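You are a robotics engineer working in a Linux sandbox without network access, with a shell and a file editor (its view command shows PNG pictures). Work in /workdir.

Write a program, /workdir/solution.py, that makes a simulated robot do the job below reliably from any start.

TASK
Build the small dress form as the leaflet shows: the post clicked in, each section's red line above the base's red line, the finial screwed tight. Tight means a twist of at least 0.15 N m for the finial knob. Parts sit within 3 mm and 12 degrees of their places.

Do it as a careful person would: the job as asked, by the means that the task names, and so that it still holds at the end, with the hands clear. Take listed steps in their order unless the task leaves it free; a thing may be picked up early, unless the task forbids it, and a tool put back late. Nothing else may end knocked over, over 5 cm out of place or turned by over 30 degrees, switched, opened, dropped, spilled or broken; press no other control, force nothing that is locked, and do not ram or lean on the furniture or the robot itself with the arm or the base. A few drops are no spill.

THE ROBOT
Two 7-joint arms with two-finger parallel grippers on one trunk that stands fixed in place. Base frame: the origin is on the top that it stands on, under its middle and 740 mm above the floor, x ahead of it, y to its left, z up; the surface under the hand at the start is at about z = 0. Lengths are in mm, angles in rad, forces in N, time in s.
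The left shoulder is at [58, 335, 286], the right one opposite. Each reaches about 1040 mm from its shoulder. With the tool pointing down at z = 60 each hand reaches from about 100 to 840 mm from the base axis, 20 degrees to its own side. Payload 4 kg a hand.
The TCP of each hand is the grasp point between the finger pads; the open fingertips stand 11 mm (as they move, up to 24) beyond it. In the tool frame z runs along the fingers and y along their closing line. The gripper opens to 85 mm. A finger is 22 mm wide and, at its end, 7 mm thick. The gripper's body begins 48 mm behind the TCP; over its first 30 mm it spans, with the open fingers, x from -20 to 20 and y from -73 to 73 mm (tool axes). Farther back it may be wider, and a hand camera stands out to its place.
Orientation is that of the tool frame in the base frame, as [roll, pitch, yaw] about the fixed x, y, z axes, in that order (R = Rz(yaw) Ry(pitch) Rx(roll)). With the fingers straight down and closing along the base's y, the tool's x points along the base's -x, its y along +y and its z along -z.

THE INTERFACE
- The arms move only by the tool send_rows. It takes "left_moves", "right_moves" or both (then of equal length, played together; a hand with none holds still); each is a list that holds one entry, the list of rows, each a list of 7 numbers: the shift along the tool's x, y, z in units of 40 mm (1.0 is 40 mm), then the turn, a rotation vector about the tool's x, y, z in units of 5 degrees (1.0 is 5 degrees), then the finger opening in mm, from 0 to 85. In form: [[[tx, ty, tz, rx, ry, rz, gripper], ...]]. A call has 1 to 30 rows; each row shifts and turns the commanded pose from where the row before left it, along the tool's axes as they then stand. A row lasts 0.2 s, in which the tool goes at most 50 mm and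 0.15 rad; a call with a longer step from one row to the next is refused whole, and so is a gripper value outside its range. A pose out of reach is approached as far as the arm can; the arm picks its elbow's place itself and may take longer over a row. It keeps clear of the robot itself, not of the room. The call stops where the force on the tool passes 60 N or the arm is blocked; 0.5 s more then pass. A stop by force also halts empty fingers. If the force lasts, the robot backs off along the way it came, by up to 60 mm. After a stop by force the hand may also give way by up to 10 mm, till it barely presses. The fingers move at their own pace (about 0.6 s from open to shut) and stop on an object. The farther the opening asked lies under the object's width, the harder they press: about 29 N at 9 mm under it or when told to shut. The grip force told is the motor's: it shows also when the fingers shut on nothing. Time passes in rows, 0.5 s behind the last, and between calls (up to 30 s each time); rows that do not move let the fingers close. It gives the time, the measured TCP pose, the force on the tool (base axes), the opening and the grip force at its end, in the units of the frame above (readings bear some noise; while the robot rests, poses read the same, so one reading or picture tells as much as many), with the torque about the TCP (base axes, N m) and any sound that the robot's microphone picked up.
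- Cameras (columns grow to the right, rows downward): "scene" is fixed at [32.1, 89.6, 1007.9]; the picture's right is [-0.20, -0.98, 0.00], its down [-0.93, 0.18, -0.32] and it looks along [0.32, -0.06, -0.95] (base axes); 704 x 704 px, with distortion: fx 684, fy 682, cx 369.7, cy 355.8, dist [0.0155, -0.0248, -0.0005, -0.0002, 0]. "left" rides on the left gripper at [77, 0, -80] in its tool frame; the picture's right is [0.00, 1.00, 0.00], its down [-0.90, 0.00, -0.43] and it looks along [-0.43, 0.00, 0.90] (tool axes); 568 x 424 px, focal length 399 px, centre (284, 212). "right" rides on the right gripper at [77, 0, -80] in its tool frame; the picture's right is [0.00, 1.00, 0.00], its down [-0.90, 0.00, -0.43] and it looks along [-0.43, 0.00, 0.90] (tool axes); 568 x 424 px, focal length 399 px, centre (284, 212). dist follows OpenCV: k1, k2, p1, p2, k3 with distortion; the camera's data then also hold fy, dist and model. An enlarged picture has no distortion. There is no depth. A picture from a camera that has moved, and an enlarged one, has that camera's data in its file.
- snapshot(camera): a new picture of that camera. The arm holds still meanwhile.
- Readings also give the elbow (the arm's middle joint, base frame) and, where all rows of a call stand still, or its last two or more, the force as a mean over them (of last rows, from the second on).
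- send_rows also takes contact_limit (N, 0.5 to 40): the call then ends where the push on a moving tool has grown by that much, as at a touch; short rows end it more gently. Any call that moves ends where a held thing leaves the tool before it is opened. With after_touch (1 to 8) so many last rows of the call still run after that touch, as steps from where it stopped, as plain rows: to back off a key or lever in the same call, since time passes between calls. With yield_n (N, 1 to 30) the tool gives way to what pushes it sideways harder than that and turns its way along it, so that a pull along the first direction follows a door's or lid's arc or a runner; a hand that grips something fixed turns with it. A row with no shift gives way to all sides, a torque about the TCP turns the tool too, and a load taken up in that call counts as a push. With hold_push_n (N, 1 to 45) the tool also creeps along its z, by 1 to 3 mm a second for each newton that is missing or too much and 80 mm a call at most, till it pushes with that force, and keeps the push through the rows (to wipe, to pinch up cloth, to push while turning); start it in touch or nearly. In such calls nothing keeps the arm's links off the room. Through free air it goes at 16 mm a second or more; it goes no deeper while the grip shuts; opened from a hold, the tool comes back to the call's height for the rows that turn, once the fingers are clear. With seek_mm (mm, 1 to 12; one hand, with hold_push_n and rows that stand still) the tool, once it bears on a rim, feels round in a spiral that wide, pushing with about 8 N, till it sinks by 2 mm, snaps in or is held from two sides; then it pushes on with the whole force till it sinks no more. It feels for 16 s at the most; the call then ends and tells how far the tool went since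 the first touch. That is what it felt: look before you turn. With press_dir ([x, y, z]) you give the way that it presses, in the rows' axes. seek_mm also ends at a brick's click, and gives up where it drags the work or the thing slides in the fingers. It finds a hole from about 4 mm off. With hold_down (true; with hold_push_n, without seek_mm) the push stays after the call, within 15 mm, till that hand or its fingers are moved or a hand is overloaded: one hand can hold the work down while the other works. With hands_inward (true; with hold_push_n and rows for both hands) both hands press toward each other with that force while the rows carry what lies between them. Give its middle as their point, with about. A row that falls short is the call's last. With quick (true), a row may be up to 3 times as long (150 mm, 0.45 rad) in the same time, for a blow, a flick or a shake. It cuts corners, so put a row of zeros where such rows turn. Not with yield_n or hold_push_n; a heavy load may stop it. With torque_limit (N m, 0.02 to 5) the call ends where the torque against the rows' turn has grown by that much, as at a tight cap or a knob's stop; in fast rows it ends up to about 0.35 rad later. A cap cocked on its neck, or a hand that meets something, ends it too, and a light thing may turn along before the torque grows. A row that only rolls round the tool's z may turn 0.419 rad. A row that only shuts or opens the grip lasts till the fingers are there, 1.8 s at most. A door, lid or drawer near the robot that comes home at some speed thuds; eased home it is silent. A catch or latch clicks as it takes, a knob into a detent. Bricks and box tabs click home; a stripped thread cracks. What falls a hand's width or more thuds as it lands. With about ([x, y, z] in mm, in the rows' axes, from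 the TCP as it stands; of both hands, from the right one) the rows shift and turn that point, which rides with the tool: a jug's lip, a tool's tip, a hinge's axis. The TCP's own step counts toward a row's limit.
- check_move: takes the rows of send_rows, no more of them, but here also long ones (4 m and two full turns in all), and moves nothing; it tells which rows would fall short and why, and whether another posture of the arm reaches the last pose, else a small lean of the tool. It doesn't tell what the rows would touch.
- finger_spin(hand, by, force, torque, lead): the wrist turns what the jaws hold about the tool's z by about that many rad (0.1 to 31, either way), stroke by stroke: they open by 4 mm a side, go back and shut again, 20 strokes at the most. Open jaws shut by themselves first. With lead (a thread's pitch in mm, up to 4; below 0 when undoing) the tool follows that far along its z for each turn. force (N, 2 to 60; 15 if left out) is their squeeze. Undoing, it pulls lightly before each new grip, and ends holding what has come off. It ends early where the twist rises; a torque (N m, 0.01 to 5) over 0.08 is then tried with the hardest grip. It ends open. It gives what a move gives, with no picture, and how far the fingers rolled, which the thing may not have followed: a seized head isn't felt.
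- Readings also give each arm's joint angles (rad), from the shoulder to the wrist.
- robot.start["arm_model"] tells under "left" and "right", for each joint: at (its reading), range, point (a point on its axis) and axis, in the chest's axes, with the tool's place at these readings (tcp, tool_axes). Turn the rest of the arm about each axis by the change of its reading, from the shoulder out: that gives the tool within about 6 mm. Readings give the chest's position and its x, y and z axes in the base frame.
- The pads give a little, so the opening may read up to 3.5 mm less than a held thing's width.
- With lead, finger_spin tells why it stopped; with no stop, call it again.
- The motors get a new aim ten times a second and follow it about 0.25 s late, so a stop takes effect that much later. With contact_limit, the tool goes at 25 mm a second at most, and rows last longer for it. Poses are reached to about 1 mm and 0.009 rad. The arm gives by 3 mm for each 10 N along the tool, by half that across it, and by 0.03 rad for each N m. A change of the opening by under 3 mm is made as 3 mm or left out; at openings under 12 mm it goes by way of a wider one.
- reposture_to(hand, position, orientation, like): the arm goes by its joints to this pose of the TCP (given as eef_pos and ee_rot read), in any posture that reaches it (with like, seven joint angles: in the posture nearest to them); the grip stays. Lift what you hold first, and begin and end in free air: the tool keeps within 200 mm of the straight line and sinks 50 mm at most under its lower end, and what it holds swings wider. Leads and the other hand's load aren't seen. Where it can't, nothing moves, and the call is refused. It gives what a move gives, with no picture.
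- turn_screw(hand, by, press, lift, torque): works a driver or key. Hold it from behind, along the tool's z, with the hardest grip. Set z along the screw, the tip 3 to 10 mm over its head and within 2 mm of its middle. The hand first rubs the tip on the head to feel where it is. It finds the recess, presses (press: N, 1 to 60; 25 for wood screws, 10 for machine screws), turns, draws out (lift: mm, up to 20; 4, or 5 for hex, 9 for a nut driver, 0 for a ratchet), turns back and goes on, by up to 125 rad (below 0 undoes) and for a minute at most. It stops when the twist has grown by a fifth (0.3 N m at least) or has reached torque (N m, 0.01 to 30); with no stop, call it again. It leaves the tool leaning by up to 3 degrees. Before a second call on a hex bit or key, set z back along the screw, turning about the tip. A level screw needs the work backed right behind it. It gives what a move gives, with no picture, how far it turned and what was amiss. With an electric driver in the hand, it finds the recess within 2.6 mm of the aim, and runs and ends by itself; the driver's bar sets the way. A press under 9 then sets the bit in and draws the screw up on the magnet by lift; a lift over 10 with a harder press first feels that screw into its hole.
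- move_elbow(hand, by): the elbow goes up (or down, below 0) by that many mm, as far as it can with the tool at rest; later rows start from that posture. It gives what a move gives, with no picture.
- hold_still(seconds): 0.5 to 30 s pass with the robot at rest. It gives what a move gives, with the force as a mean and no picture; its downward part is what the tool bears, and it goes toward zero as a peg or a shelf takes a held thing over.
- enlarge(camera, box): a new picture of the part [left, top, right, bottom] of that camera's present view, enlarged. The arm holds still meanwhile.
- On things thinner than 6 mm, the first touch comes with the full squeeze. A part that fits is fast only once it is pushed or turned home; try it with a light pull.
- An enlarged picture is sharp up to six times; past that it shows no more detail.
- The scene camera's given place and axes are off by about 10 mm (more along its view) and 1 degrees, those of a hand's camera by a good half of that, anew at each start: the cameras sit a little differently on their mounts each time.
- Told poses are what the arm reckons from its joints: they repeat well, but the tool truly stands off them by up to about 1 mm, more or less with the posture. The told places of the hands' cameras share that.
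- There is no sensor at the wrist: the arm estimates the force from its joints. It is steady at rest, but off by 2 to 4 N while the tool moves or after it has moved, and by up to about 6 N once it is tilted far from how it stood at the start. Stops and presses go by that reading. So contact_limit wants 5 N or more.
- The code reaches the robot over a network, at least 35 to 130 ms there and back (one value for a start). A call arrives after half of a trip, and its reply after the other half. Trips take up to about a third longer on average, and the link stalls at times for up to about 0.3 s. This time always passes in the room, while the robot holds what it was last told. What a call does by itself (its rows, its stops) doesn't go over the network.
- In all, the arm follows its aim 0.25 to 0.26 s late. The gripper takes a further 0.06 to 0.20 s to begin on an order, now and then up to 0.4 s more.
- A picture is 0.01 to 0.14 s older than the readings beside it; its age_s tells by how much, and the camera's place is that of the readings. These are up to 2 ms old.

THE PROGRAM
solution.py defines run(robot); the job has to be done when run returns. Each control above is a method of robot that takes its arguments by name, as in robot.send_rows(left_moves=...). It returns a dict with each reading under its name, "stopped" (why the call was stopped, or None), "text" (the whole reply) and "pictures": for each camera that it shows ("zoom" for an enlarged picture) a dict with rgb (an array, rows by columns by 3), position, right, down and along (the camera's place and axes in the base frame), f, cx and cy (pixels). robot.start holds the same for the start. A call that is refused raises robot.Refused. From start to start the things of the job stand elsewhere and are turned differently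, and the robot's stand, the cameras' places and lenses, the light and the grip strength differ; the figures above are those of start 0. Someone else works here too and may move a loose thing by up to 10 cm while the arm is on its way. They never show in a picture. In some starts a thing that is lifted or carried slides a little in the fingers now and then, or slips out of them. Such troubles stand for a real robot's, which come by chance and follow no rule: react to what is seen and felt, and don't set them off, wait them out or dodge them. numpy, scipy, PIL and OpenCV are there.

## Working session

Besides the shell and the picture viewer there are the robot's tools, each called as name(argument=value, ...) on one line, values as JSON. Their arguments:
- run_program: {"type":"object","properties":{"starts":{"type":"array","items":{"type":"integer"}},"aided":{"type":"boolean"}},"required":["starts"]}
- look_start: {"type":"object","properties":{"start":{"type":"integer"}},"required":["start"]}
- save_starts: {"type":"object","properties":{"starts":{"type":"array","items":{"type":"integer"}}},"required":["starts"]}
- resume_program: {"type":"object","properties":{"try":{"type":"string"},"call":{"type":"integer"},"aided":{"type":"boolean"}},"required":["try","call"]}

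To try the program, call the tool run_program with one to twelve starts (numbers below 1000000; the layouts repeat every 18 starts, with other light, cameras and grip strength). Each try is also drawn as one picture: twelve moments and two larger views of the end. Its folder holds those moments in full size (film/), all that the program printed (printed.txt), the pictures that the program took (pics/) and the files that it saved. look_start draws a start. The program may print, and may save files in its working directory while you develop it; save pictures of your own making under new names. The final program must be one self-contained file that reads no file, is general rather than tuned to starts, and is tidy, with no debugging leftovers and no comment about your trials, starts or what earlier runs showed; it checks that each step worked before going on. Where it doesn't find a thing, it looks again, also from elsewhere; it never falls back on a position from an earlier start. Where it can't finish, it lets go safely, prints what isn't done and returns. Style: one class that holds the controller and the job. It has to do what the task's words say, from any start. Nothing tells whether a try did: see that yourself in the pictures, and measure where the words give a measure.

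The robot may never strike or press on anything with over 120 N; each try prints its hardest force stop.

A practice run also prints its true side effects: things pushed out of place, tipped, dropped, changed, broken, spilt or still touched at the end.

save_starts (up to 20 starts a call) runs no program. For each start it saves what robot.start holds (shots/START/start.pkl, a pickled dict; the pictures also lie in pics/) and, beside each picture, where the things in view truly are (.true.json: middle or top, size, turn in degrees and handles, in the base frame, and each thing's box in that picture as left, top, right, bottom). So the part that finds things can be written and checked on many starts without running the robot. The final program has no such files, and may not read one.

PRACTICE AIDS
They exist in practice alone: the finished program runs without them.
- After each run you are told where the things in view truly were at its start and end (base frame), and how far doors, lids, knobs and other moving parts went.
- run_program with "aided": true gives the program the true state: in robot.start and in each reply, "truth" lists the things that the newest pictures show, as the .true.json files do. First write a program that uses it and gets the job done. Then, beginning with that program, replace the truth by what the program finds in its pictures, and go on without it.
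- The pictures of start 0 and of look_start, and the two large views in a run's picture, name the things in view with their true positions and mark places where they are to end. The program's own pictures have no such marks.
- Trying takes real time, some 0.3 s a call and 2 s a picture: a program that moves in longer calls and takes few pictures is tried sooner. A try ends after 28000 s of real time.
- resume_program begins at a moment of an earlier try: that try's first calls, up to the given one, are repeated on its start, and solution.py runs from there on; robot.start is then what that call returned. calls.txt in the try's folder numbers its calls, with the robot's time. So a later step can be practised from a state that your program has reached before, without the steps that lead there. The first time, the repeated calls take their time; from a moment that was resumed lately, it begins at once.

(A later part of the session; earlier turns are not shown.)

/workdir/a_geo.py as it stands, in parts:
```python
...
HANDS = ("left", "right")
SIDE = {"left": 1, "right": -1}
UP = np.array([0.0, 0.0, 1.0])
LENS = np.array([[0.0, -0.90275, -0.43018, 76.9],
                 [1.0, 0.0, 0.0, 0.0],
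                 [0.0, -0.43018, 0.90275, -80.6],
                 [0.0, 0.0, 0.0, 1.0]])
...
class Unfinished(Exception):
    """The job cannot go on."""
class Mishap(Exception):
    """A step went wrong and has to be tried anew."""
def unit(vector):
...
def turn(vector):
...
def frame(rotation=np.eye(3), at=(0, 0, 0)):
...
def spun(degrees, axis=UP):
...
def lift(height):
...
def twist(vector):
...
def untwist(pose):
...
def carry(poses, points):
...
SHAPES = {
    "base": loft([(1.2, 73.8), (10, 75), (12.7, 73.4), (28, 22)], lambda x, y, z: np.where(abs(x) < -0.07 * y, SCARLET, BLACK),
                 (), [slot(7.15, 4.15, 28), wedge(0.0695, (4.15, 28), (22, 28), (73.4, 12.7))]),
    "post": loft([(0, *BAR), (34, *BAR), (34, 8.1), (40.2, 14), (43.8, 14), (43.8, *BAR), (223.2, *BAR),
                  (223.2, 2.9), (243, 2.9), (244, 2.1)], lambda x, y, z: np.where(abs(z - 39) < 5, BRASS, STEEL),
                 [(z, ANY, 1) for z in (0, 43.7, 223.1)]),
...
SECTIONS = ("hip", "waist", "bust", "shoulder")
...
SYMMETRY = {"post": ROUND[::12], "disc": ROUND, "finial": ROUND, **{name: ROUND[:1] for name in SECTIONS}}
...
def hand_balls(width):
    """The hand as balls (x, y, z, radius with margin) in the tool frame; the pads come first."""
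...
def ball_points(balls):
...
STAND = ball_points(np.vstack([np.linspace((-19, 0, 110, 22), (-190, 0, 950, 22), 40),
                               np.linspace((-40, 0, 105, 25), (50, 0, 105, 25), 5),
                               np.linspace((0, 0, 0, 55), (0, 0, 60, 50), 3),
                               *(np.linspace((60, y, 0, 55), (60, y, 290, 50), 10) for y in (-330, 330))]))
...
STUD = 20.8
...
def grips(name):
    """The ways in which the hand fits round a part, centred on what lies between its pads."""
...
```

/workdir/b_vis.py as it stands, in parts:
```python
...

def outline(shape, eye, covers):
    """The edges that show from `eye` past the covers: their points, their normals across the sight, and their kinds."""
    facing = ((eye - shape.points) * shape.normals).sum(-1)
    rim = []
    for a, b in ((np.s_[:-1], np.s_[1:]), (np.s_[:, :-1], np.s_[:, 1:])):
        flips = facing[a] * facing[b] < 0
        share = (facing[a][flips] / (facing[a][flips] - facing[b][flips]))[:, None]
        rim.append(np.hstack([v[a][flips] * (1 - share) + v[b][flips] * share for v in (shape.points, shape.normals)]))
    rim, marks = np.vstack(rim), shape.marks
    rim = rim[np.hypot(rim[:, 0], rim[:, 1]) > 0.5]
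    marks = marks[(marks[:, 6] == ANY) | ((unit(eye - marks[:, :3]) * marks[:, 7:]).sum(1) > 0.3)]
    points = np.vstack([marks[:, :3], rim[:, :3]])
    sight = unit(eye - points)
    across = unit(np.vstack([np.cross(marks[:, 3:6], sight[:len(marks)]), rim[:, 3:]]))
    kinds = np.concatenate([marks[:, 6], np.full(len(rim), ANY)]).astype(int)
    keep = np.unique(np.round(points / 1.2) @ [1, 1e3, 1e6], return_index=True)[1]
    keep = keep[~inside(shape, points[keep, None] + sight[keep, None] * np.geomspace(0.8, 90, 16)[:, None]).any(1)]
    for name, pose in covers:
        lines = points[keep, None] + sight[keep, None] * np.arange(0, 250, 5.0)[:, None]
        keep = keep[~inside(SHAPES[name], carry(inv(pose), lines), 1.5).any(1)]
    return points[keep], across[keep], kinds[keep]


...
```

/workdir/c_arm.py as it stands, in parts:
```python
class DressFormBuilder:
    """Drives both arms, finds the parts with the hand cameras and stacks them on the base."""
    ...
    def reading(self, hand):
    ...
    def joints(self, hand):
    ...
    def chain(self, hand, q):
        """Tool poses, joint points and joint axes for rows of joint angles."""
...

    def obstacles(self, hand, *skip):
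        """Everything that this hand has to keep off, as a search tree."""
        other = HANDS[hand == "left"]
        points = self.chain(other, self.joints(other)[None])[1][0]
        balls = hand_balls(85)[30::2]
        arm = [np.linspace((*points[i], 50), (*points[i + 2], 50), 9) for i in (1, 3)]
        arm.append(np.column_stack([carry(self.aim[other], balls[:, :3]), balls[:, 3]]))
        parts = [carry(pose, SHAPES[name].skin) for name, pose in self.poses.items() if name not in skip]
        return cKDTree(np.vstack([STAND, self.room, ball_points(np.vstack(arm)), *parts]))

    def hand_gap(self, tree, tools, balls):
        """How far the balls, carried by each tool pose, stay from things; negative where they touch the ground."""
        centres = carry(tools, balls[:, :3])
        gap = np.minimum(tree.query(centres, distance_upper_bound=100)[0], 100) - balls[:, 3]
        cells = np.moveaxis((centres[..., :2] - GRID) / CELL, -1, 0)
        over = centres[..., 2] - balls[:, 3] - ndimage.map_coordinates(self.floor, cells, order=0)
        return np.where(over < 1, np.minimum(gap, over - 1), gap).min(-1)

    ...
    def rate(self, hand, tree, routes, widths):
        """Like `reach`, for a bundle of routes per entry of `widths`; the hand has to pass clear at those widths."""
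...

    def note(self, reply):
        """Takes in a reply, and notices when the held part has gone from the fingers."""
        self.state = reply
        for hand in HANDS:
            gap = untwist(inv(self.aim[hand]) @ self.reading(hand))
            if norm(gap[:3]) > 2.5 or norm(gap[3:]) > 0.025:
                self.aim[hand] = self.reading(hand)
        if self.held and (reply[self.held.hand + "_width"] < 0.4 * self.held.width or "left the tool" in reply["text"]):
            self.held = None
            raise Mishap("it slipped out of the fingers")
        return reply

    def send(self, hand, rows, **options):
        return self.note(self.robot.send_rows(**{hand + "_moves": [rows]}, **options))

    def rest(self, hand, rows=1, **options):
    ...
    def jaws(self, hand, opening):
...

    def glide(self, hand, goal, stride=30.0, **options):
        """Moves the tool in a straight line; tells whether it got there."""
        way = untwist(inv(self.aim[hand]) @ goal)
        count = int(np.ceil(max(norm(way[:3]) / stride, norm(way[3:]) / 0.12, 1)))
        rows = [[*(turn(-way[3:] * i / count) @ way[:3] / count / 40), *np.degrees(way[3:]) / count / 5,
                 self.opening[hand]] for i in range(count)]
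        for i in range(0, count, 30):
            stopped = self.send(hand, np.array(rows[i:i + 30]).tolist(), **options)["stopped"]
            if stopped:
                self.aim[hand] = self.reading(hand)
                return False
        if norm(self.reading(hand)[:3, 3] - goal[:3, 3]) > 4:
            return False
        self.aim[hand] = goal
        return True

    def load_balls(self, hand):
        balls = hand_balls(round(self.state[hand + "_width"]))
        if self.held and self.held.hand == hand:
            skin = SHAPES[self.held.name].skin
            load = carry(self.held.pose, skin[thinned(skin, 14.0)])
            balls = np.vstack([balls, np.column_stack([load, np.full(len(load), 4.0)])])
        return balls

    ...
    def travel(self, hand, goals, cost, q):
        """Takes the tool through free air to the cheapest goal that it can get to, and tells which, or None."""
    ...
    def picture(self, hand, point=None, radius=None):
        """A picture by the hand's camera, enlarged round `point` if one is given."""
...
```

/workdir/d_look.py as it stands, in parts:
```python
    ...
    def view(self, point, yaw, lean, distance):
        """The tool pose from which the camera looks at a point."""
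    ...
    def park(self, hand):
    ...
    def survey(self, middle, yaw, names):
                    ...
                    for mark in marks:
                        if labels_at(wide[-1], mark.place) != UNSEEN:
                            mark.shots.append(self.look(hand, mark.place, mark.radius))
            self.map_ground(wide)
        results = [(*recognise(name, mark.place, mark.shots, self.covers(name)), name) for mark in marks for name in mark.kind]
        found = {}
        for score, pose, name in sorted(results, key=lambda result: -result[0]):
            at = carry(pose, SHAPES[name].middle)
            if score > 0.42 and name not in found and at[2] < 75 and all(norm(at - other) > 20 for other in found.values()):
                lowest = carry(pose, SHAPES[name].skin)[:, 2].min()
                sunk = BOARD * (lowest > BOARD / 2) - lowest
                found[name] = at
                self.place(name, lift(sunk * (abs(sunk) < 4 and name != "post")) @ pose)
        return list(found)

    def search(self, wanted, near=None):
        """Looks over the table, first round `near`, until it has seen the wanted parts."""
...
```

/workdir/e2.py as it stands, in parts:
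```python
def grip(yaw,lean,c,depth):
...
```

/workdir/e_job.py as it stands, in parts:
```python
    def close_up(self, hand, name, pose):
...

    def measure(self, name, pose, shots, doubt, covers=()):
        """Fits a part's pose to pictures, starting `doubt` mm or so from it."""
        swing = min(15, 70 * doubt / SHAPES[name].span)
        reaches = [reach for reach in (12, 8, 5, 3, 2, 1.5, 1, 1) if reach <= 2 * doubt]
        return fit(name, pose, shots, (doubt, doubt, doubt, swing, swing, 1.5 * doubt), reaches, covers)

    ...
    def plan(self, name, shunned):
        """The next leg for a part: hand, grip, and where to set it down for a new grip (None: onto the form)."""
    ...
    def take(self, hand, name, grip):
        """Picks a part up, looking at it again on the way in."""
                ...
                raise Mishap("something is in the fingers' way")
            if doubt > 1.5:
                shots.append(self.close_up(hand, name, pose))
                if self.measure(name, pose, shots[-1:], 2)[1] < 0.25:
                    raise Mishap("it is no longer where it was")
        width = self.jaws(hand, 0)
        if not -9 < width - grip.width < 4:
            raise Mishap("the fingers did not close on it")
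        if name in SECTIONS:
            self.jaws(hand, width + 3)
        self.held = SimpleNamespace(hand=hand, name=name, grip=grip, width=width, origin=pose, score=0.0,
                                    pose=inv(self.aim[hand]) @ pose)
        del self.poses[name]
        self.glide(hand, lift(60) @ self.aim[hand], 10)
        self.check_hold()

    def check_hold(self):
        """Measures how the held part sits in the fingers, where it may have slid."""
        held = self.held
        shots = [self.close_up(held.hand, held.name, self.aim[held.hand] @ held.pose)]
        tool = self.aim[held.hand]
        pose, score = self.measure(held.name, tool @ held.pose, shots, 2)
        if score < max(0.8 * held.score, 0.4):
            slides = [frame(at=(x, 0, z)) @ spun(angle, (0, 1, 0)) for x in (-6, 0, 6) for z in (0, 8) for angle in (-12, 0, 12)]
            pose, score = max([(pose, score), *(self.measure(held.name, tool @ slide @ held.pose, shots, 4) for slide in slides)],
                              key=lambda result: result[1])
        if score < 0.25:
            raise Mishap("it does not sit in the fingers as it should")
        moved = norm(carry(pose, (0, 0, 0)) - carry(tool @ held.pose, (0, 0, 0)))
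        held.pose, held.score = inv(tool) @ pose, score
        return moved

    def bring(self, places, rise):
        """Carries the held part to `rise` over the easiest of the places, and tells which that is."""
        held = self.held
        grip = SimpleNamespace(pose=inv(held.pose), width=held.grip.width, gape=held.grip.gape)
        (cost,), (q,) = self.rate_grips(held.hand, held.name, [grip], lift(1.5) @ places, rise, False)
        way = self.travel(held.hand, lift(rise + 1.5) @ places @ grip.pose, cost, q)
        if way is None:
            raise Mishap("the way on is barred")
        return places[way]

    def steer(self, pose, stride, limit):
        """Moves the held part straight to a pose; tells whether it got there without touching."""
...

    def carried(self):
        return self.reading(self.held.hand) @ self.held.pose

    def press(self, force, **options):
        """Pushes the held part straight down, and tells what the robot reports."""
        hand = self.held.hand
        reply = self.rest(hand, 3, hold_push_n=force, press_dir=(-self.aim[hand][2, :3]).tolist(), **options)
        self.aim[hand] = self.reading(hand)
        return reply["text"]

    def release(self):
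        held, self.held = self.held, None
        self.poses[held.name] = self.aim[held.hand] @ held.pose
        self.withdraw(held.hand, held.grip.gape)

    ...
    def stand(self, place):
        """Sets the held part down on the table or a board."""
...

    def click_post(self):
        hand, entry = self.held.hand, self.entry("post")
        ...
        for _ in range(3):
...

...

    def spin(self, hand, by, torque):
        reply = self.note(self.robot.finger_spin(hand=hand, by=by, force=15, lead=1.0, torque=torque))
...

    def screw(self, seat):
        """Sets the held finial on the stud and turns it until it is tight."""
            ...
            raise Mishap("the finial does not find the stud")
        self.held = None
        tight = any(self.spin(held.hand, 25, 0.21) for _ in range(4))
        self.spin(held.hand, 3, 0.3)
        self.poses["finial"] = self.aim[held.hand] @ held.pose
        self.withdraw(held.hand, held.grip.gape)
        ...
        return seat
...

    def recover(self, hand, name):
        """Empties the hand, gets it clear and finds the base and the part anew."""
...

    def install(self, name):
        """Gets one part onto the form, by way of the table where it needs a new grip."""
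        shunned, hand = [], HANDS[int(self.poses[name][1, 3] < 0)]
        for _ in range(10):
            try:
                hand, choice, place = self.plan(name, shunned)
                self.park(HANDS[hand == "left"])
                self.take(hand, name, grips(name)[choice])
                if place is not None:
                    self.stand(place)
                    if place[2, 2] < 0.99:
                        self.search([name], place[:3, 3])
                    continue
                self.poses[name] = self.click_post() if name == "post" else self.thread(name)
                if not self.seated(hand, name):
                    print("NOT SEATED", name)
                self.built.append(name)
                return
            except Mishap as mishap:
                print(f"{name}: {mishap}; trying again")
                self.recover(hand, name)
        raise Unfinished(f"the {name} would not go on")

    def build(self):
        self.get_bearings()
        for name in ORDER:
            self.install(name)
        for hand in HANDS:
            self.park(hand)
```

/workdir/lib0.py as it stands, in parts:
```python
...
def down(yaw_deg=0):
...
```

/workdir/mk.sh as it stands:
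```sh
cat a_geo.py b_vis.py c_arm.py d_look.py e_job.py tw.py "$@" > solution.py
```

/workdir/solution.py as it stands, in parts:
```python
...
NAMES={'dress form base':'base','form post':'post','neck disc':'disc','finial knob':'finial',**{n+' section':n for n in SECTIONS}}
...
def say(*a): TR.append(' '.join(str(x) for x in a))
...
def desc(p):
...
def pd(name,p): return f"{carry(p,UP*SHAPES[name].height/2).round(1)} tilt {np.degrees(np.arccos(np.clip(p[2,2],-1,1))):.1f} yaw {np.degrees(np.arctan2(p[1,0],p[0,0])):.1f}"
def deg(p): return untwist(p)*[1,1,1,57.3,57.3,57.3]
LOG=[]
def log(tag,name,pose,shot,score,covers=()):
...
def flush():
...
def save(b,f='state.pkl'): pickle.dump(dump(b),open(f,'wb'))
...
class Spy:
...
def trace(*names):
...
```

View /workdir/runs/026_start4/film.png

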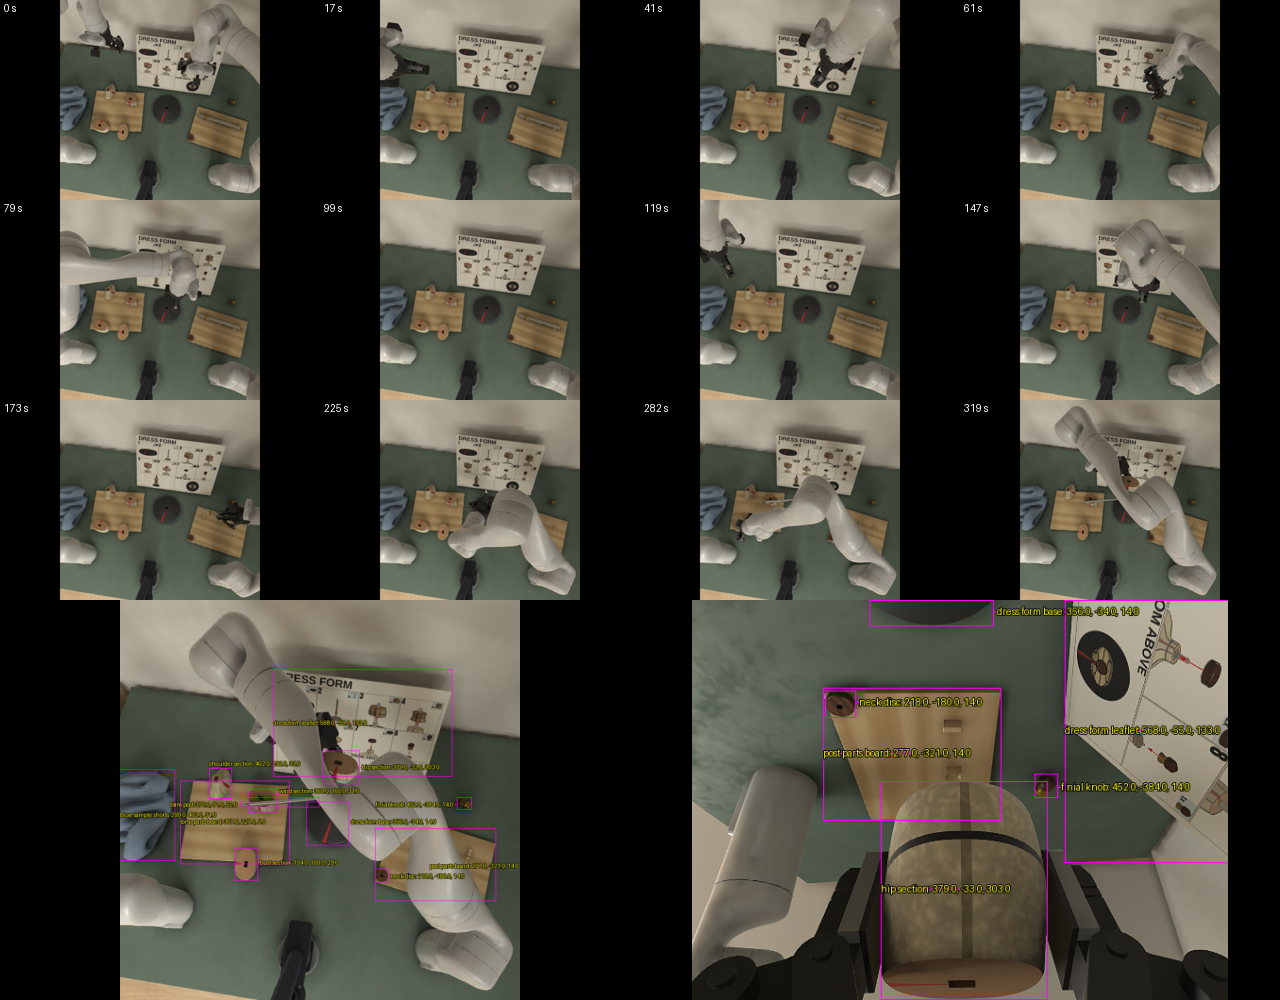

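```bash
cd /workdir; cp e_job.py e_job_v1.py; cp c_arm.py c_arm_v1.py; python3 - <<'EOF'
import re
def sub(f,a,b):
    s=open(f).read(); assert s.count(a)==1,(f,a,s.count(a)); open(f,'w').write(s.replace(a,b))
sub('a_geo.py','SIDE = {"left": 1, "right": -1}\n','SIDE = {"left": 1, "right": -1}\nOTHER = {"left": "right", "right": "left"}\n')
for f in ('d_look.py','e_job.py'):
    s=open(f).read().replace('HANDS[hand == "left"]','OTHER[hand]'); open(f,'w').write(s)
s=open('c_arm.py').read()
a=s.index('    def obstacles'); b=s.index('    def hand_gap')
s=s[:a]+'''    def arm_points(self, hand):
        points, balls = self.chain(hand, self.joints(hand)[None])[1][0], hand_balls(round(self.opening[hand]))[30::2]
        links = [np.linspace((*points[i], 50), (*points[i + 2], 50), 9) for i in (1, 3)]
        return ball_points(np.vstack([*links, np.column_stack([carry(self.aim[hand], balls[:, :3]), balls[:, 3]])]))

    def obstacles(self, hand, *skip):
        """Everything that this hand has to keep off, as a search tree."""
        poses = {name: pose for name, pose in self.poses.items() if name not in skip}
        if self.held and self.held.hand != hand:
            poses[self.held.name] = self.carried()
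        parts = [carry(pose, SHAPES[name].skin) for name, pose in poses.items()]
        return cKDTree(np.vstack([STAND, self.room, self.arm_points(OTHER[hand]), *parts]))

'''+s[b:]
a=s.index('    def note'); b=s.index('    def send')
s=s[:a]+'''    def assume(self, hand, pose):
        """Takes the tool to be at a pose, unless the reading, which is noisy, clearly says otherwise."""
        gap = untwist(inv(pose) @ self.reading(hand))
        agrees = norm(gap[:3]) < 3.5 and norm(gap[3:]) < 0.03
        self.aim[hand] = pose if agrees else self.reading(hand)
        return agrees

    def note(self, reply):
        """Takes in a reply, and notices the post's click and when the held part has gone from the fingers."""
        self.state = reply
        self.clicked |= "snap" in reply["text"]
        for hand in HANDS:
            self.assume(hand, self.aim[hand])
        if self.held and (reply[self.held.hand + "_width"] < 0.4 * self.held.width or "left the tool" in reply["text"]):
            self.held = None
            raise Mishap("it slipped out of the fingers")
        return reply

'''+s[b:]
a=s.index('    def glide'); b=s.index('    def load_balls')
s=s[:a]+'''    def glide(self, hand, goal, stride=30.0, **options):
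        """Moves the tool in a straight line; tells whether it got there."""
        start = self.aim[hand]
        way = untwist(inv(start) @ goal)
        count = int(np.ceil(max(norm(way[:3]) / stride, norm(way[3:]) / 0.12, 1)))
        rows = [[*(turn(-way[3:] * i / count) @ way[:3] / count / 40), *np.degrees(way[3:]) / count / 5,
                 self.opening[hand]] for i in range(count)]
        for i in range(0, count, 30):
            if self.send(hand, np.array(rows[i:i + 30]).tolist(), **options)["stopped"]:
                done = untwist(inv(start) @ self.reading(hand))[:3] @ way[:3] / max(way[:3] @ way[:3], 1)
                self.assume(hand, start @ twist(way * done))
                return False
        return self.assume(hand, goal)

'''+s[b:]
s=s.replace('        self.held = None\n\n    # Kin','        self.held = None\n        self.clicked = False\n\n    # Kin')
open('c_arm.py','w').write(s)

s=open('e_job.py').read()
a=s.index('    def measure')
s=s[:a]+'''    def watch(self, hand, point, radius):
        """Two pictures of a place, from directions far apart that the other arm does not block."""
        goals = np.array([self.view(point, yaw, lean, 320) for yaw in range(0, 360, 20) for lean in (-40, -25, 70, 85)])
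        eyes = (goals @ LENS)[:, :3, 3]
        gaps = cKDTree(self.arm_points(OTHER[hand])).query(np.linspace(point, eyes, 25)[5:])[0].min(0)
        bearings = unit(eyes[:, :2] - point[:2])
        alike, first, shots = 12 * (bearings @ bearings.T) ** 4, None, []
        for _ in range(2):
            (cost,), (q,) = self.rate(hand, self.obstacles(hand), goals[None, :, None], [[self.opening[hand]]])
            cost += np.maximum(45 - gaps, 0) / 5
            first = self.travel(hand, goals, cost + (alike[first] if shots else (alike + cost).min(1)), q)
            if first is None:
                raise Mishap("there is no view of it")
            shots.append(self.picture(hand, point, radius))
        return shots

'''+s[a:]
s=s.replace('''        if name in SECTIONS:
            self.jaws(hand, width + 3)
''','')
s=s.replace('origin=pose, score=0.0,\n                                    pose=inv','origin=pose, pose=inv')
a=s.index('    def check_hold'); b=s.index('    def bring')
s=s[:a]+'''    def hold_in(self, shots):
        """The held part's pose as the pictures show it; it may have slid or swung between the pads."""
        held, tool = self.held, self.aim[self.held.hand]
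        slides = [np.eye(4)] + [frame(at=(x, 0, z)) @ spun(angle, (0, 1, 0))
                                for x, z in ((0, 0), (-7, 0), (7, 0), (0, 8)) for angle in (-10, 0, 10)]
        fits = [self.measure(held.name, tool @ slide @ held.pose, shots, 3) for slide in slides]
        pose, score = max(fits, key=lambda result: result[1] + 0.04 * (result is fits[0]))
        if score < 0.25:
            raise Mishap("it does not sit in the fingers as it should")
        return pose

    def check_hold(self):
        """Looks at the held part with the same hand's camera, which tells only the larger slides."""
        held = self.held
        pose = self.hold_in([self.close_up(held.hand, held.name, self.carried())])
        if shift(held.name, pose, self.carried()) > 6:
            held.pose = inv(self.aim[held.hand]) @ pose

'''+s[b:]
a=s.index('    def carried'); b=s.index('    def press')
s=s[:a]+'''    def carried(self):
        return self.aim[self.held.hand] @ self.held.pose

    def height(self):
        """How far the held part is over its seat."""
        return (self.carried() - self.seat(self.held.name))[2, 3]

    def lower(self, height, stride, limit):
        """Moves the held part straight down to a height over its seat; tells whether it is there."""
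        return self.height() < height + 1 or self.steer(lift(height - self.height()) @ self.carried(), stride, limit)

'''+s[b:]
a=s.index('    def press'); b=s.index('    def release')
s=s[:a]+'''    def press(self, force, **options):
        """Pushes the held part straight down."""
        hand = self.held.hand
        self.rest(hand, 3, hold_push_n=force, press_dir=(-self.aim[hand][2, :3]).tolist(), **options)
        self.aim[hand] = frame(self.aim[hand][:3, :3], self.state[hand + "_eef_pos"])

'''+s[b:]
a=s.index('    def click_post'); b=s.index('    def spin')
s=s[:a]+'''    def line_up(self, turned):
        """Brings the held part to just over its entry, by what the free hand's camera shows of it and of the form."""
        held, shape = self.held, SHAPES[self.held.name]
        anchor, entry = "base" if held.name == "post" else "post", self.entry(held.name)
        for _ in range(3):
            shots = self.watch(OTHER[held.hand], carry(self.carried(), shape.middle) - 20 * UP, shape.span + 35)
            found, score = fit(anchor, self.poses[anchor], shots, (4, 4, 1, 0.05, 0.05, 0.7), (8, 5, 3, 2, 1.5, 1, 1),
                               self.covers(anchor))
            if score < 0.3:
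                raise Mishap(f"the {anchor} is no longer where it was")
            self.place("base", found @ inv(self.poses[anchor]) @ self.poses["base"])
            pose = self.hold_in(shots)
            held.pose = inv(self.aim[held.hand]) @ pose
            goal = lift(entry + 20) @ self.seat(held.name) @ turned
            self.steer(goal, 5, 10)
            if shift(held.name, pose, goal) < 7:
                return self.lower(entry + 3, 3, 8)
        raise Mishap("it cannot be lined up")

    def click_post(self):
        """Feels the held post into the base and pushes until it clicks; tells whether it did."""
        self.clicked = False
        self.press(15, seek_mm=4)
        for force in (30, 42):
            if self.height() < 10 and not self.clicked:
                self.press(force)
        return self.clicked

    def thread(self):
        """Lowers the held part over the post until it rests on its seat; tells whether it did."""
        held = self.held
        if held.name in SECTIONS:
            self.jaws(held.hand, held.width + 0.5)
        engaged = max(2, self.entry(held.name) - STUD - 8)
        for _ in range(3):
            if self.lower(engaged, 1.5, 6):
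                self.lower(5, 4, 12)
                self.glide(held.hand, lift(-3 - self.height()) @ self.aim[held.hand], 1, contact_limit=7)
                return True
            self.press(8, seek_mm=3)
        return False

'''+s[b:]
a=s.index('    def screw'); b=s.index('    def recover')
s=s[:a]+'''    def screw(self):
        """Sets the held finial on the stud and turns it until it is tight; tells whether it found the stud."""
        held = self.held
        self.lower(2, 0.7, 5)
        if self.height() > 8.5:
            self.press(8, seek_mm=3)
        if self.height() > 8.5:
            return False
        self.held = None
        self.tight = any(self.spin(held.hand, 25, 0.21) for _ in range(4))
        self.spin(held.hand, 3, 0.3)
        self.held = held
        return True

    def mount(self):
        """Puts the held part on the form and lets go of it."""
        held = self.held
        step = {"post": self.click_post, "finial": self.screw}.get(held.name, self.thread)
        entry = self.entry(held.name)
        turned = inv(self.seat(held.name)) @ self.bring(self.seat(held.name) @ SYMMETRY[held.name], entry + 20)
        for _ in range(3):
            self.line_up(turned)
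            if step():
                return self.release()
            self.glide(held.hand, lift(entry + 20 - self.height()) @ self.aim[held.hand], 5)
            self.jaws(held.hand, 0)
        raise Mishap("it does not go into its place")

    def seated(self, hand, name):
        """Whether the camera finds the part in its place on the form."""
        seat, shape = self.seat(name), SHAPES[name]
        shots = self.watch(hand, carry(seat, shape.middle), shape.span + 25)
        covers = [(other, inv(seat) @ self.poses[other]) for other in ("base", *self.built)]
        pose, score = self.measure(name, seat, shots, 4, covers)
        off = untwist(inv(seat) @ pose)
        return score > 0.3 and abs(off[2]) < 2.5 and norm(off[3:]) < 0.17

'''+s[b:]
a=s.index('    def install'); b=s.index('    def build')
s=s[:a]+'''    def install(self, name):
        """Gets one part onto the form, by way of the table where it needs a new grip."""
        shunned, hand = [], HANDS[int(self.poses[name][1, 3] < 0)]
        for _ in range(10):
            try:
                for side in HANDS:
                    self.park(side)
                hand, choice, place = self.plan(name, shunned)
                shunned.append((hand, choice))
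                self.take(hand, name, grips(name)[choice])
                if place is not None:
                    self.stand(place)
                    shunned.pop()
                    if place[2, 2] < 0.99:
                        self.search([name], place[:3, 3])
                    continue
                self.mount()
                self.park(hand)
                if not self.seated(OTHER[hand], name):
                    print("NOT SEATED", name)
                self.poses[name] = self.seat(name)
                self.built.append(name)
                return
            except Mishap as mishap:
                print(f"{name}: {mishap}; trying again")
                self.recover(hand, name)
        raise Unfinished(f"the {name} would not go on")

'''+s[b:]
s=s.replace('''        self.poses[held.name] = self.aim[held.hand] @ held.pose
        self.withdraw''','''        self.poses[held.name] = self.aim[held.hand] @ held.pose
        self.withdraw''')
open('e_job.py','w').write(s)
sub('b_vis.py','def outline(shape','''def shift(name, pose, other):
    """How far apart two poses of a part put any bit of it."""
    skin = SHAPES[name].skin
    return norm(carry(pose, skin) - carry(other, skin), axis=1).max()


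def outline(shape''')
sub('d_look.py','if score > 0.42 and','if score > (0.36 if name == "post" else 0.42) and')
EOF
cat > e8.py <<'EOF'
trace('survey','search','take','bring','stand','click_post','thread','screw','seated','recover','put_back','install','spin','line_up')
D=DressFormBuilder
_fit=fit; QUIET=[0]
def note_fit(who,name,pose,p,s,shots,covers=()):
    m=frame(at=SHAPES[name].middle); say('    fit',len(LOG),who,name,len(shots),f'{s:.2f}',deg(inv(pose@m)@p@m),pd(name,p))
    for sh in (shots if who in('line_up','seated','hold_in') else shots[-1:]): log(who,name,p,sh,s,covers)
LAST={}
def fit(name,pose,shots,slack,reaches,covers=()):
    import sys
    p,s=_fit(name,pose,shots,slack,reaches,covers); who=sys._getframe(1).f_code.co_name
    if who=='measure': who=sys._getframe(2).f_code.co_name
    LAST[id(p)]=(s,p)
    if who not in('settle','<listcomp>','<genexpr>','calibrate','hold_in') and not(who=='take' and len(shots) in(1,3) and s>.4): note_fit(who,name,pose,p,s,shots,covers)
    return p,s
def wrap(n,after):
    f=getattr(D,n)
    def w(s,*a,**k):
        r=f(s,*a,**k); after(s,r,*a,**k); return r
    setattr(D,n,w)
def tru(s,name):
    return [(t['centre'],t['yaw'],t['tilt']) for k,t in s.robot.T.items() if NAMES.get(k)==name]
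_hi=D.hold_in
def hi(s,shots):
    try: p=_hi(s,shots)
    except Mishap: note_fit('hold_in',s.held.name,s.carried(),s.carried(),0,shots); raise
    note_fit('hold_in',s.held.name,s.carried(),p,LAST[id(p)][0],shots); return p
D.hold_in=hi
wrap('plan',lambda s,r,name,sh:say('  plan',r[0],desc(grips(name)[r[1]].pose),'w',round(grips(name)[r[1]].width,1),None if r[2] is None else pd(name,r[2])))
wrap('jaws',lambda s,r,h,o:s.held and say('    jaws',round(o,1),r,s.state[h+'_finger_force']))
wrap('press',lambda s,r,*a,**k:say('    press',a,k,s.carried()[:3,3],round(s.height(),1),s.state[s.held.hand+'_force']))
wrap('steer',lambda s,r,p,*a:say('    steer',r,p[:3,3],(s.carried()[:3,3]-p[:3,3]).round(1),s.state[s.held.hand+'_force']))
_rel=D.release
def rel(s): say('    release',s.carried()[:3,3],s.state[s.held.hand+'_force']); _rel(s)
D.release=rel
_ins=D.install
def ins(s,name):
    save(s,f'state_{name}.pkl'); _ins(s,name); say('TRUE',name,tru(s,name),'want',pd(name,s.seat(name)))
D.install=ins
def print(*a): say('PRINT',*a)
def run(robot):
    import traceback
    r=Spy(robot); b=DressFormBuilder(r); t0=time.process_time()
    try: b.build()
    except Exception: say(traceback.format_exc())
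    finally: say('END calls',r.n,'t',r.t,'cpu',round(time.process_time()-t0),b.built); save(b); flush()
EOF
sh mk.sh e8.py; python3 -c "import ast;ast.parse(open('solution.py').read())"
```

```text
(no output)
```

run_program(starts=[1,2,4], aided=true)

```text
start 1: the program ran to its end; ended at 1177 s after 558 calls; force stops 0; side effects: none; picture: runs/027_start1/film.png
truly, at the start (base frame, mm): dress form base middle [320.0, -50.0, 14.0], turned -94.0 degrees; hip section middle [194.0, 261.0, 32.0], turned 128.0 degrees; waist section middle [453.0, 209.0, 23.0], turned -98.0 degrees; bust section middle [191.0, 141.0, 30.0], turned -112.0 degrees; shoulder section middle [393.0, 322.0, 30.0], turned 122.0 degrees; neck disc middle [304.0, -376.0, 14.0], turned -88.0 degrees; form post middle [360.0, -335.0, 27.0], turned 0.0 degrees; finial knob middle [240.0, -379.0, 22.0], turned 68.0 degrees; dress form leaflet middle [542.0, -107.0, 133.0], turned -91.0 degrees; torso parts board middle [276.0, 195.0, 5.0], turned -85.0 degrees; post parts board middle [315.0, -335.0, 14.0], turned -90.0 degrees; blue sample shorts middle [300.0, 493.0, 31.0], its own corners (two of the hem, then the upper outer ends) [[258.0, 453.0, 1.0], [385.0, 481.0, 2.0], [350.0, 530.0, 2.0], [214.0, 540.0, 1.0]], the middle of its top edge [303.0, 601.0, 4.0], 23% lying open
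truly, at the end (base frame, mm): dress form base middle [320.0, -50.0, 14.0], turned -94.0 degrees; hip section middle [322.0, -50.0, 77.0], turned -99.0 degrees; waist section middle [453.0, 209.0, 23.0], turned -98.0 degrees; bust section middle [191.0, 141.0, 30.0], turned -112.0 degrees; shoulder section middle [394.0, 322.0, 30.0], turned 122.0 degrees; neck disc middle [304.0, -376.0, 14.0], turned -88.0 degrees; form post middle [320.0, -50.0, 132.0], turned 84.0 degrees; torso parts board middle [276.0, 195.0, 5.0], turned -85.0 degrees; blue sample shorts middle [300.0, 493.0, 31.0], its own corners (two of the hem, then the upper outer ends) [[258.0, 453.0, 1.0], [385.0, 481.0, 2.0], [350.0, 530.0, 2.0], [214.0, 540.0, 1.0]], the middle of its top edge [303.0, 601.0, 4.0], 23% lying open; dress form leaflet middle [542.0, -107.0, 133.0], turned -91.0 degrees

start 2: the program ran to its end; ended at 1610 s after 784 calls; force stops 0; side effects: none; picture: runs/027_start2/film.png
truly, at the start (base frame, mm): dress form base middle [392.0, -39.0, 14.0], turned 100.0 degrees; hip section middle [232.0, 346.0, 32.0], turned 146.0 degrees; waist section middle [444.0, 200.0, 32.0], turned 62.0 degrees; bust section middle [242.0, 214.0, 30.0], turned -137.0 degrees; shoulder section middle [417.0, 325.0, 33.0], turned -112.0 degrees; neck disc middle [309.0, -418.0, 14.0], turned 29.0 degrees; form post middle [403.0, -295.0, 27.0], turned 6.0 degrees; finial knob middle [272.0, -297.0, 22.0], turned -18.0 degrees; dress form leaflet middle [618.0, -54.0, 133.0], turned -89.0 degrees; post parts board middle [358.0, -300.0, 14.0], turned -84.0 degrees; torso parts board middle [344.0, 221.0, 5.0], turned -86.0 degrees; blue sample shorts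 middle [349.0, 493.0, 31.0], its own corners (two of the hem, then the upper outer ends) [[308.0, 453.0, 1.0], [435.0, 481.0, 2.0], [399.0, 530.0, 2.0], [264.0, 540.0, 1.0]], the middle of its top edge [353.0, 601.0, 4.0], 23% lying open
truly, at the end (base frame, mm): dress form base middle [392.0, -39.0, 14.0], turned 100.0 degrees; hip section middle [173.0, 123.0, 23.0], turned 118.0 degrees; waist section middle [444.0, 200.0, 32.0], turned 62.0 degrees; bust section middle [242.0, 214.0, 30.0], turned -137.0 degrees; shoulder section middle [417.0, 325.0, 33.0], turned -112.0 degrees; neck disc middle [309.0, -418.0, 14.0], turned 29.0 degrees; form post middle [392.0, -39.0, 132.0], turned 99.0 degrees; finial knob middle [273.0, -295.0, 22.0], turned 52.0 degrees; torso parts board middle [344.0, 221.0, 5.0], turned -86.0 degrees; dress form leaflet middle [618.0, -54.0, 133.0], turned -89.0 degrees

start 4: the program ran to its end; ended at 1618 s after 772 calls; force stops 0; side effects: none; picture: runs/027_start4/film.png
truly, at the start (base frame, mm): dress form base middle [356.0, -33.0, 14.0], turned -102.0 degrees; hip section middle [203.0, 288.0, 32.0], turned 80.0 degrees; waist section middle [369.0, 165.0, 32.0], turned -99.0 degrees; bust section middle [194.0, 169.0, 29.0], turned -178.0 degrees; shoulder section middle [402.0, 292.0, 33.0], turned -7.0 degrees; neck disc middle [218.0, -180.0, 14.0], turned -25.0 degrees; form post middle [321.0, -329.0, 27.0], turned -10.0 degrees; finial knob middle [452.0, -384.0, 14.0], turned 23.0 degrees; dress form leaflet middle [568.0, -55.0, 133.0], turned -89.0 degrees; torso parts board middle [307.0, 227.0, 5.0], turned -84.0 degrees; post parts board middle [277.0, -321.0, 14.0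], turned -100.0 degrees; blue sample shorts middle [299.0, 493.0, 31.0], its own corners (two of the hem, then the upper outer ends) [[258.0, 453.0, 1.0], [385.0, 481.0, 2.0], [349.0, 530.0, 2.0], [214.0, 540.0, 1.0]], the middle of its top edge [303.0, 601.0, 4.0], 23% lying open
truly, at the end (base frame, mm): dress form base middle [356.0, -33.0, 14.0], turned -102.0 degrees; hip section middle [358.0, -33.0, 77.0], turned -102.0 degrees; waist section middle [369.0, 165.0, 32.0], turned -99.0 degrees; bust section middle [194.0, 169.0, 29.0], turned -178.0 degrees; shoulder section middle [402.0, 292.0, 33.0], turned -7.0 degrees; neck disc middle [218.0, -180.0, 14.0], turned -25.0 degrees; form post middle [356.0, -33.0, 132.0], turned 78.0 degrees; finial knob middle [452.0, -384.0, 14.0], turned 23.0 degrees; blue sample shorts middle [299.0, 493.0, 31.0], its own corners (two of the hem, then the upper outer ends) [[258.0, 453.0, 1.0], [385.0, 481.0, 2.0], [349.0, 530.0, 2.0], [214.0, 540.0, 1.0]], the middle of its top edge [303.0, 601.0, 4.0], 23% lying open
```

```bash
cd /workdir; for n in 1 4; do echo "=== $n"; awk '/install post/{p=1} p' runs/027_start$n/trace.txt | grep -v "rec \|survey\|fit .* take" | cut -c1-190 | head -62; done
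```

```text
=== 1
[76 t143] install post
  plan right y90 L-45 [ 0. 16. 96.] w 13.6 None
[77 t151] take right post .
    fit 2 hold_in post 1 0.58 [ 0.36 -5.85 -3.38  0.92  0.1   0.05] [ 359.4 -334.3   81.7] tilt 90.7 yaw 1.0
[92 t179] bring . 38.0
   -> bring .
[95 t189] line_up .
    fit 3 line_up base 2 0.32 [ 0.29 -0.36  1.32  0.   -0.    0.22] [319.6 -50.3  15.3] tilt 0.0 yaw -94.0
    fit 5 hold_in post 2 0.29 [-0.66  1.21 -0.64  3.02  0.16  2.54] [319.5 -50.7 170.8] tilt 3.0 yaw 88.3
    steer True [319.6  -50.35  48.  ] [0. 0. 0.] [0.0, 0.4, -2.1]
    steer True [319.6  -50.35  31.  ] [0. 0. 0.] [0.4, -0.3, -2.3]
   -> line_up True
[102 t202] click_post
     ! 103 221.3 send_rows ['the right tool went since the first touch: [0.6, -0.3, -3.3]']
    press (15,) {'seek_mm': 4} [320.9  -50.73   7.73] -2.3 [-2.1, -1.3, 7.4]
     ! 104 222.5 send_rows ['heard: snap']
    press (30,) {} [322.09 -50.78   2.4 ] -7.6 [-4.3, -2.6, 17.3]
   -> click_post True
    release [322.09 -50.78   2.4 ] [-4.3, -2.6, 17.3]
[109 t234] seated left post
    fit 7 seated post 2 0.38 [ 0.08  0.09  1.02 -0.07 -0.05  0.01] [319.7 -50.4 133. ] tilt 0.1 yaw -94.0
   -> seated True
TRUE post [([320.0, -50.0, 132.0], 84.0, 0)] want [319.6 -50.3 132. ] tilt 0.0 yaw -94.0
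[114 t242] install hip
  plan left y180 L-45 [-8.  2. 29.] w 55.0 None
[116 t253] take left hip .
    fit 11 hold_in hip 1 0.60 [ 2.19 -2.11 -0.72 -0.18 -0.14 -2.47] [194.4 265.9  91.9] tilt 0.4 yaw 125.2
[132 t276] bring . 220.2
   -> bring .
[135 t286] line_up .
    fit 12 line_up post 2 0.42 [ 0.14  2.13  0.28  0.   -0.01 -0.37] [321.7 -50.6 132.3] tilt 0.0 yaw -94.4
    fit 14 hold_in hip 2 0.00 [ 0. -0.  0. -0. -0. -0.] [319.6 -50.3 298. ] tilt 0.0 yaw -94.0
PRINT hip: it does not sit in the fingers as it should; trying again
[140 t300] recover left hip
[140 t300] put_back
    release [193.99 263.56   9.21] [2.5, 0.7, 1.9]
[148 t320] search ['base'] [322. -51.   0.]
[154 t334] search ['hip'] [194. 264.   9.]
  plan left y180 L-38 [-8.  2. 29.] w 55.0 None
[176 t382] take left hip .
    fit 18 hold_in hip 1 0.58 [ 2.02 -1.81 -0.14  0.17  0.52 -2.22] [194.6 264.2  91.8] tilt 0.3 yaw 124.5
[192 t403] bring . 220.2
   -> bring .
[195 t414] line_up .
    fit 19 line_up post 2 0.44 [-1.29 -0.87  0.44  0.01 -0.01 -0.38] [321.9 -50.6 132.4] tilt 0.0 yaw -94.3
    fit 21 hold_in hip 2 0.00 [-0.  0.  0. -0. -0.  0.] [322.7 -52.  298. ] tilt 0.0 yaw -93.9
PRINT hip: it does not sit in the fingers as it should; trying again
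[200 t429] recover left hip
[200 t429] put_back
    release [194.39 262.34   9.04] [1.6, 0.2, 0.9]
[208 t450] search ['base'] [322. -51.   0.]
[214 t463] search ['hip'] [194. 262.   9.]
  plan left y180 L-38 [-16.   2.  29.] w 55.0 None
[236 t512] take left hip .
    fit 25 hold_in hip 1 0.55 [ 1.34 -1.62  0.17  0.11  0.3  -2.1 ] [195.5 262.8  91.8] tilt 0.5 yaw 123.1
[252 t533] bring . 220.20000000000002
     ! refused reposture_to it found no way there; nothing moved
   -> bring .
[257 t545] line_up .
    fit 26 line_up post 2 0.45 [-1.08 -0.83  0.23  0.   -0.01 -0.47] [321.9 -50.6 132.2] tilt 0.0 yaw -94.3
    fit 28 hold_in hip 2 0.00 [-0. -0.  0. -0.  0. -0.] [322.7 -51.8 298. ] tilt 0.0 yaw -93.9
PRINT hip: it does not sit in the fingers as it should; trying again
=== 4
[76 t146] install post
  plan right y90 L-45 [ 0.  9. 89.] w 13.6 None
[78 t156] take right post .
    fit 2 hold_in post 1 0.61 [ 0.41 -1.9  -1.23 -0.01 -0.02  0.63] [ 322.7 -327.    79.9] tilt 91.0 yaw -9.4
[98 t195] bring . 38.0
     ! refused reposture_to it found no way there; nothing moved
   -> bring .
[104 t208] line_up .
    fit 3 line_up base 2 0.38 [ 0.5  -0.52  0.66 -0.01 -0.   -0.02] [355.3 -32.2  14.7] tilt 0.0 yaw -101.6
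    fit 5 hold_in post 2 0.30 [ 0.31  3.2  -0.43 -0.31  0.23  1.57] [352.8 -30.8 171.1] tilt 0.4 yaw 80.0
    steer True [355.32 -32.16  48.  ] [0. 0. 0.] [-1.4, 1.7, -5.5]
    steer True [355.32 -32.16  31.  ] [0. 0. 0.] [-1.3, 2.8, -5.6]
   -> line_up True
[111 t222] click_post
     ! 112 240.5 send_rows ['the right tool went since the first touch: [2.1, -2.3, -1.2]']
    press (15,) {'seek_mm': 4} [358.06 -33.75  10.08] 0.1 [-1.4, 0.6, 4.0]
     ! 113 241.7 send_rows ['heard: snap']
    press (30,) {} [357.63 -32.71   1.6 ] -8.4 [-4.3, 3.9, 13.6]
   -> click_post True
    release [357.63 -32.71   1.6 ] [-4.3, 3.9, 13.6]
[119 t257] seated left post
    fit 7 seated post 2 0.40 [ 0.43  0.29  0.18  0.05 -0.02  2.11] [355.5 -32.6 132.2] tilt 0.1 yaw -99.5
   -> seated True
TRUE post [([356.0, -33.0, 132.0], 78.0, 0)] want [355.3 -32.2 132. ] tilt 0.0 yaw -101.6
[124 t266] install hip
  plan right y0 L0 [ 0.  2. 29.] w 55.0 [252.  284.   31.5] tilt 0.0 yaw -150.0
[126 t276] take right hip .
    fit 11 hold_in hip 1 0.51 [-5.22 -0.75 -3.72  0.04  3.74 -0.44] [206.5 281.   87.8] tilt 3.7 yaw 79.9
[144 t307] stand .
[144 t307] bring . 60
   -> bring .
    fit 12 hold_in hip 1 0.48 [-1.08 -0.75 -0.63 -1.12  1.12  0.82] [252.4 284.1  92.1] tilt 1.7 yaw -149.5
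    steer True [252. 284.  14.] [0. 0. 0.] [1.6, 1.5, -2.1]
     ! 149 322.9 send_rows ["stopped in row 11 (right hand): the force on the tool changed by as much as was asked; the commanded pose now lies on the row's line, as far along as the tool go
     ! 151 326.1 send_rows ["stopped in row 9 (right hand): the force on the tool changed by as much as was asked; the commanded pose now lies on the row's line, as far along as the tool got
    steer False [252. 284.   4.] [-0.   0.   4.2] [2.3, 1.5, 0.2]
    release [252.   284.     8.17] [2.3, 1.5, 0.2]
  plan left y180 L-45 [-8.  2. 29.] w 55.0 None
[156 t337] take left hip .
    fit 15 hold_in hip 1 0.57 [ 0.81  1.88  0.5   0.36 -1.26  2.36] [244.4 279.6  92.6] tilt 1.0 yaw -147.4
[172 t359] bring . 220.2
   -> bring .
[175 t368] line_up .
    fit 16 line_up post 2 0.55 [ 1.2   2.21  0.05  0.01 -0.   -0.21] [357.2 -33.8 132. ] tilt 0.0 yaw -101.8
    fit 18 hold_in hip 2 0.00 [ 0.  0.  0. -0. -0.  0.] [355.3 -32.2 298. ] tilt 0.0 yaw -101.6
PRINT hip: it does not sit in the fingers as it should; trying again
[181 t387] recover left hip
[181 t387] put_back
    release [244.7  282.     9.76] [-0.5, 1.6, -2.0]
[189 t406] search ['base'] [357. -34.   0.]
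[194 t419] search ['hip'] [245. 282.  10.]
  plan left y180 L-38 [-8.  2. 29.] w 55.0 None
[216 t469] take left hip .
    fit 22 hold_in hip 1 0.55 [ 1.68  2.15 -0.33  0.24  0.3   2.82] [243.9 279.7  92.3] tilt 0.4 yaw -147.5
[231 t490] bring . 220.2
   -> bring .
[234 t498] line_up .
    fit 23 line_up post 2 0.51 [ 0.89 -0.67 -0.41  0.   -0.   -0.16] [357.3 -33.7 131.6] tilt 0.0 yaw -101.7
    fit 25 hold_in hip 2 0.00 [ 0. -0.  0.  0.  0.  0.] [358.1 -33.  298. ] tilt 0.0 yaw -101.5
PRINT hip: it does not sit in the fingers as it should; trying again
[239 t514] recover left hip
[239 t514] put_back
```

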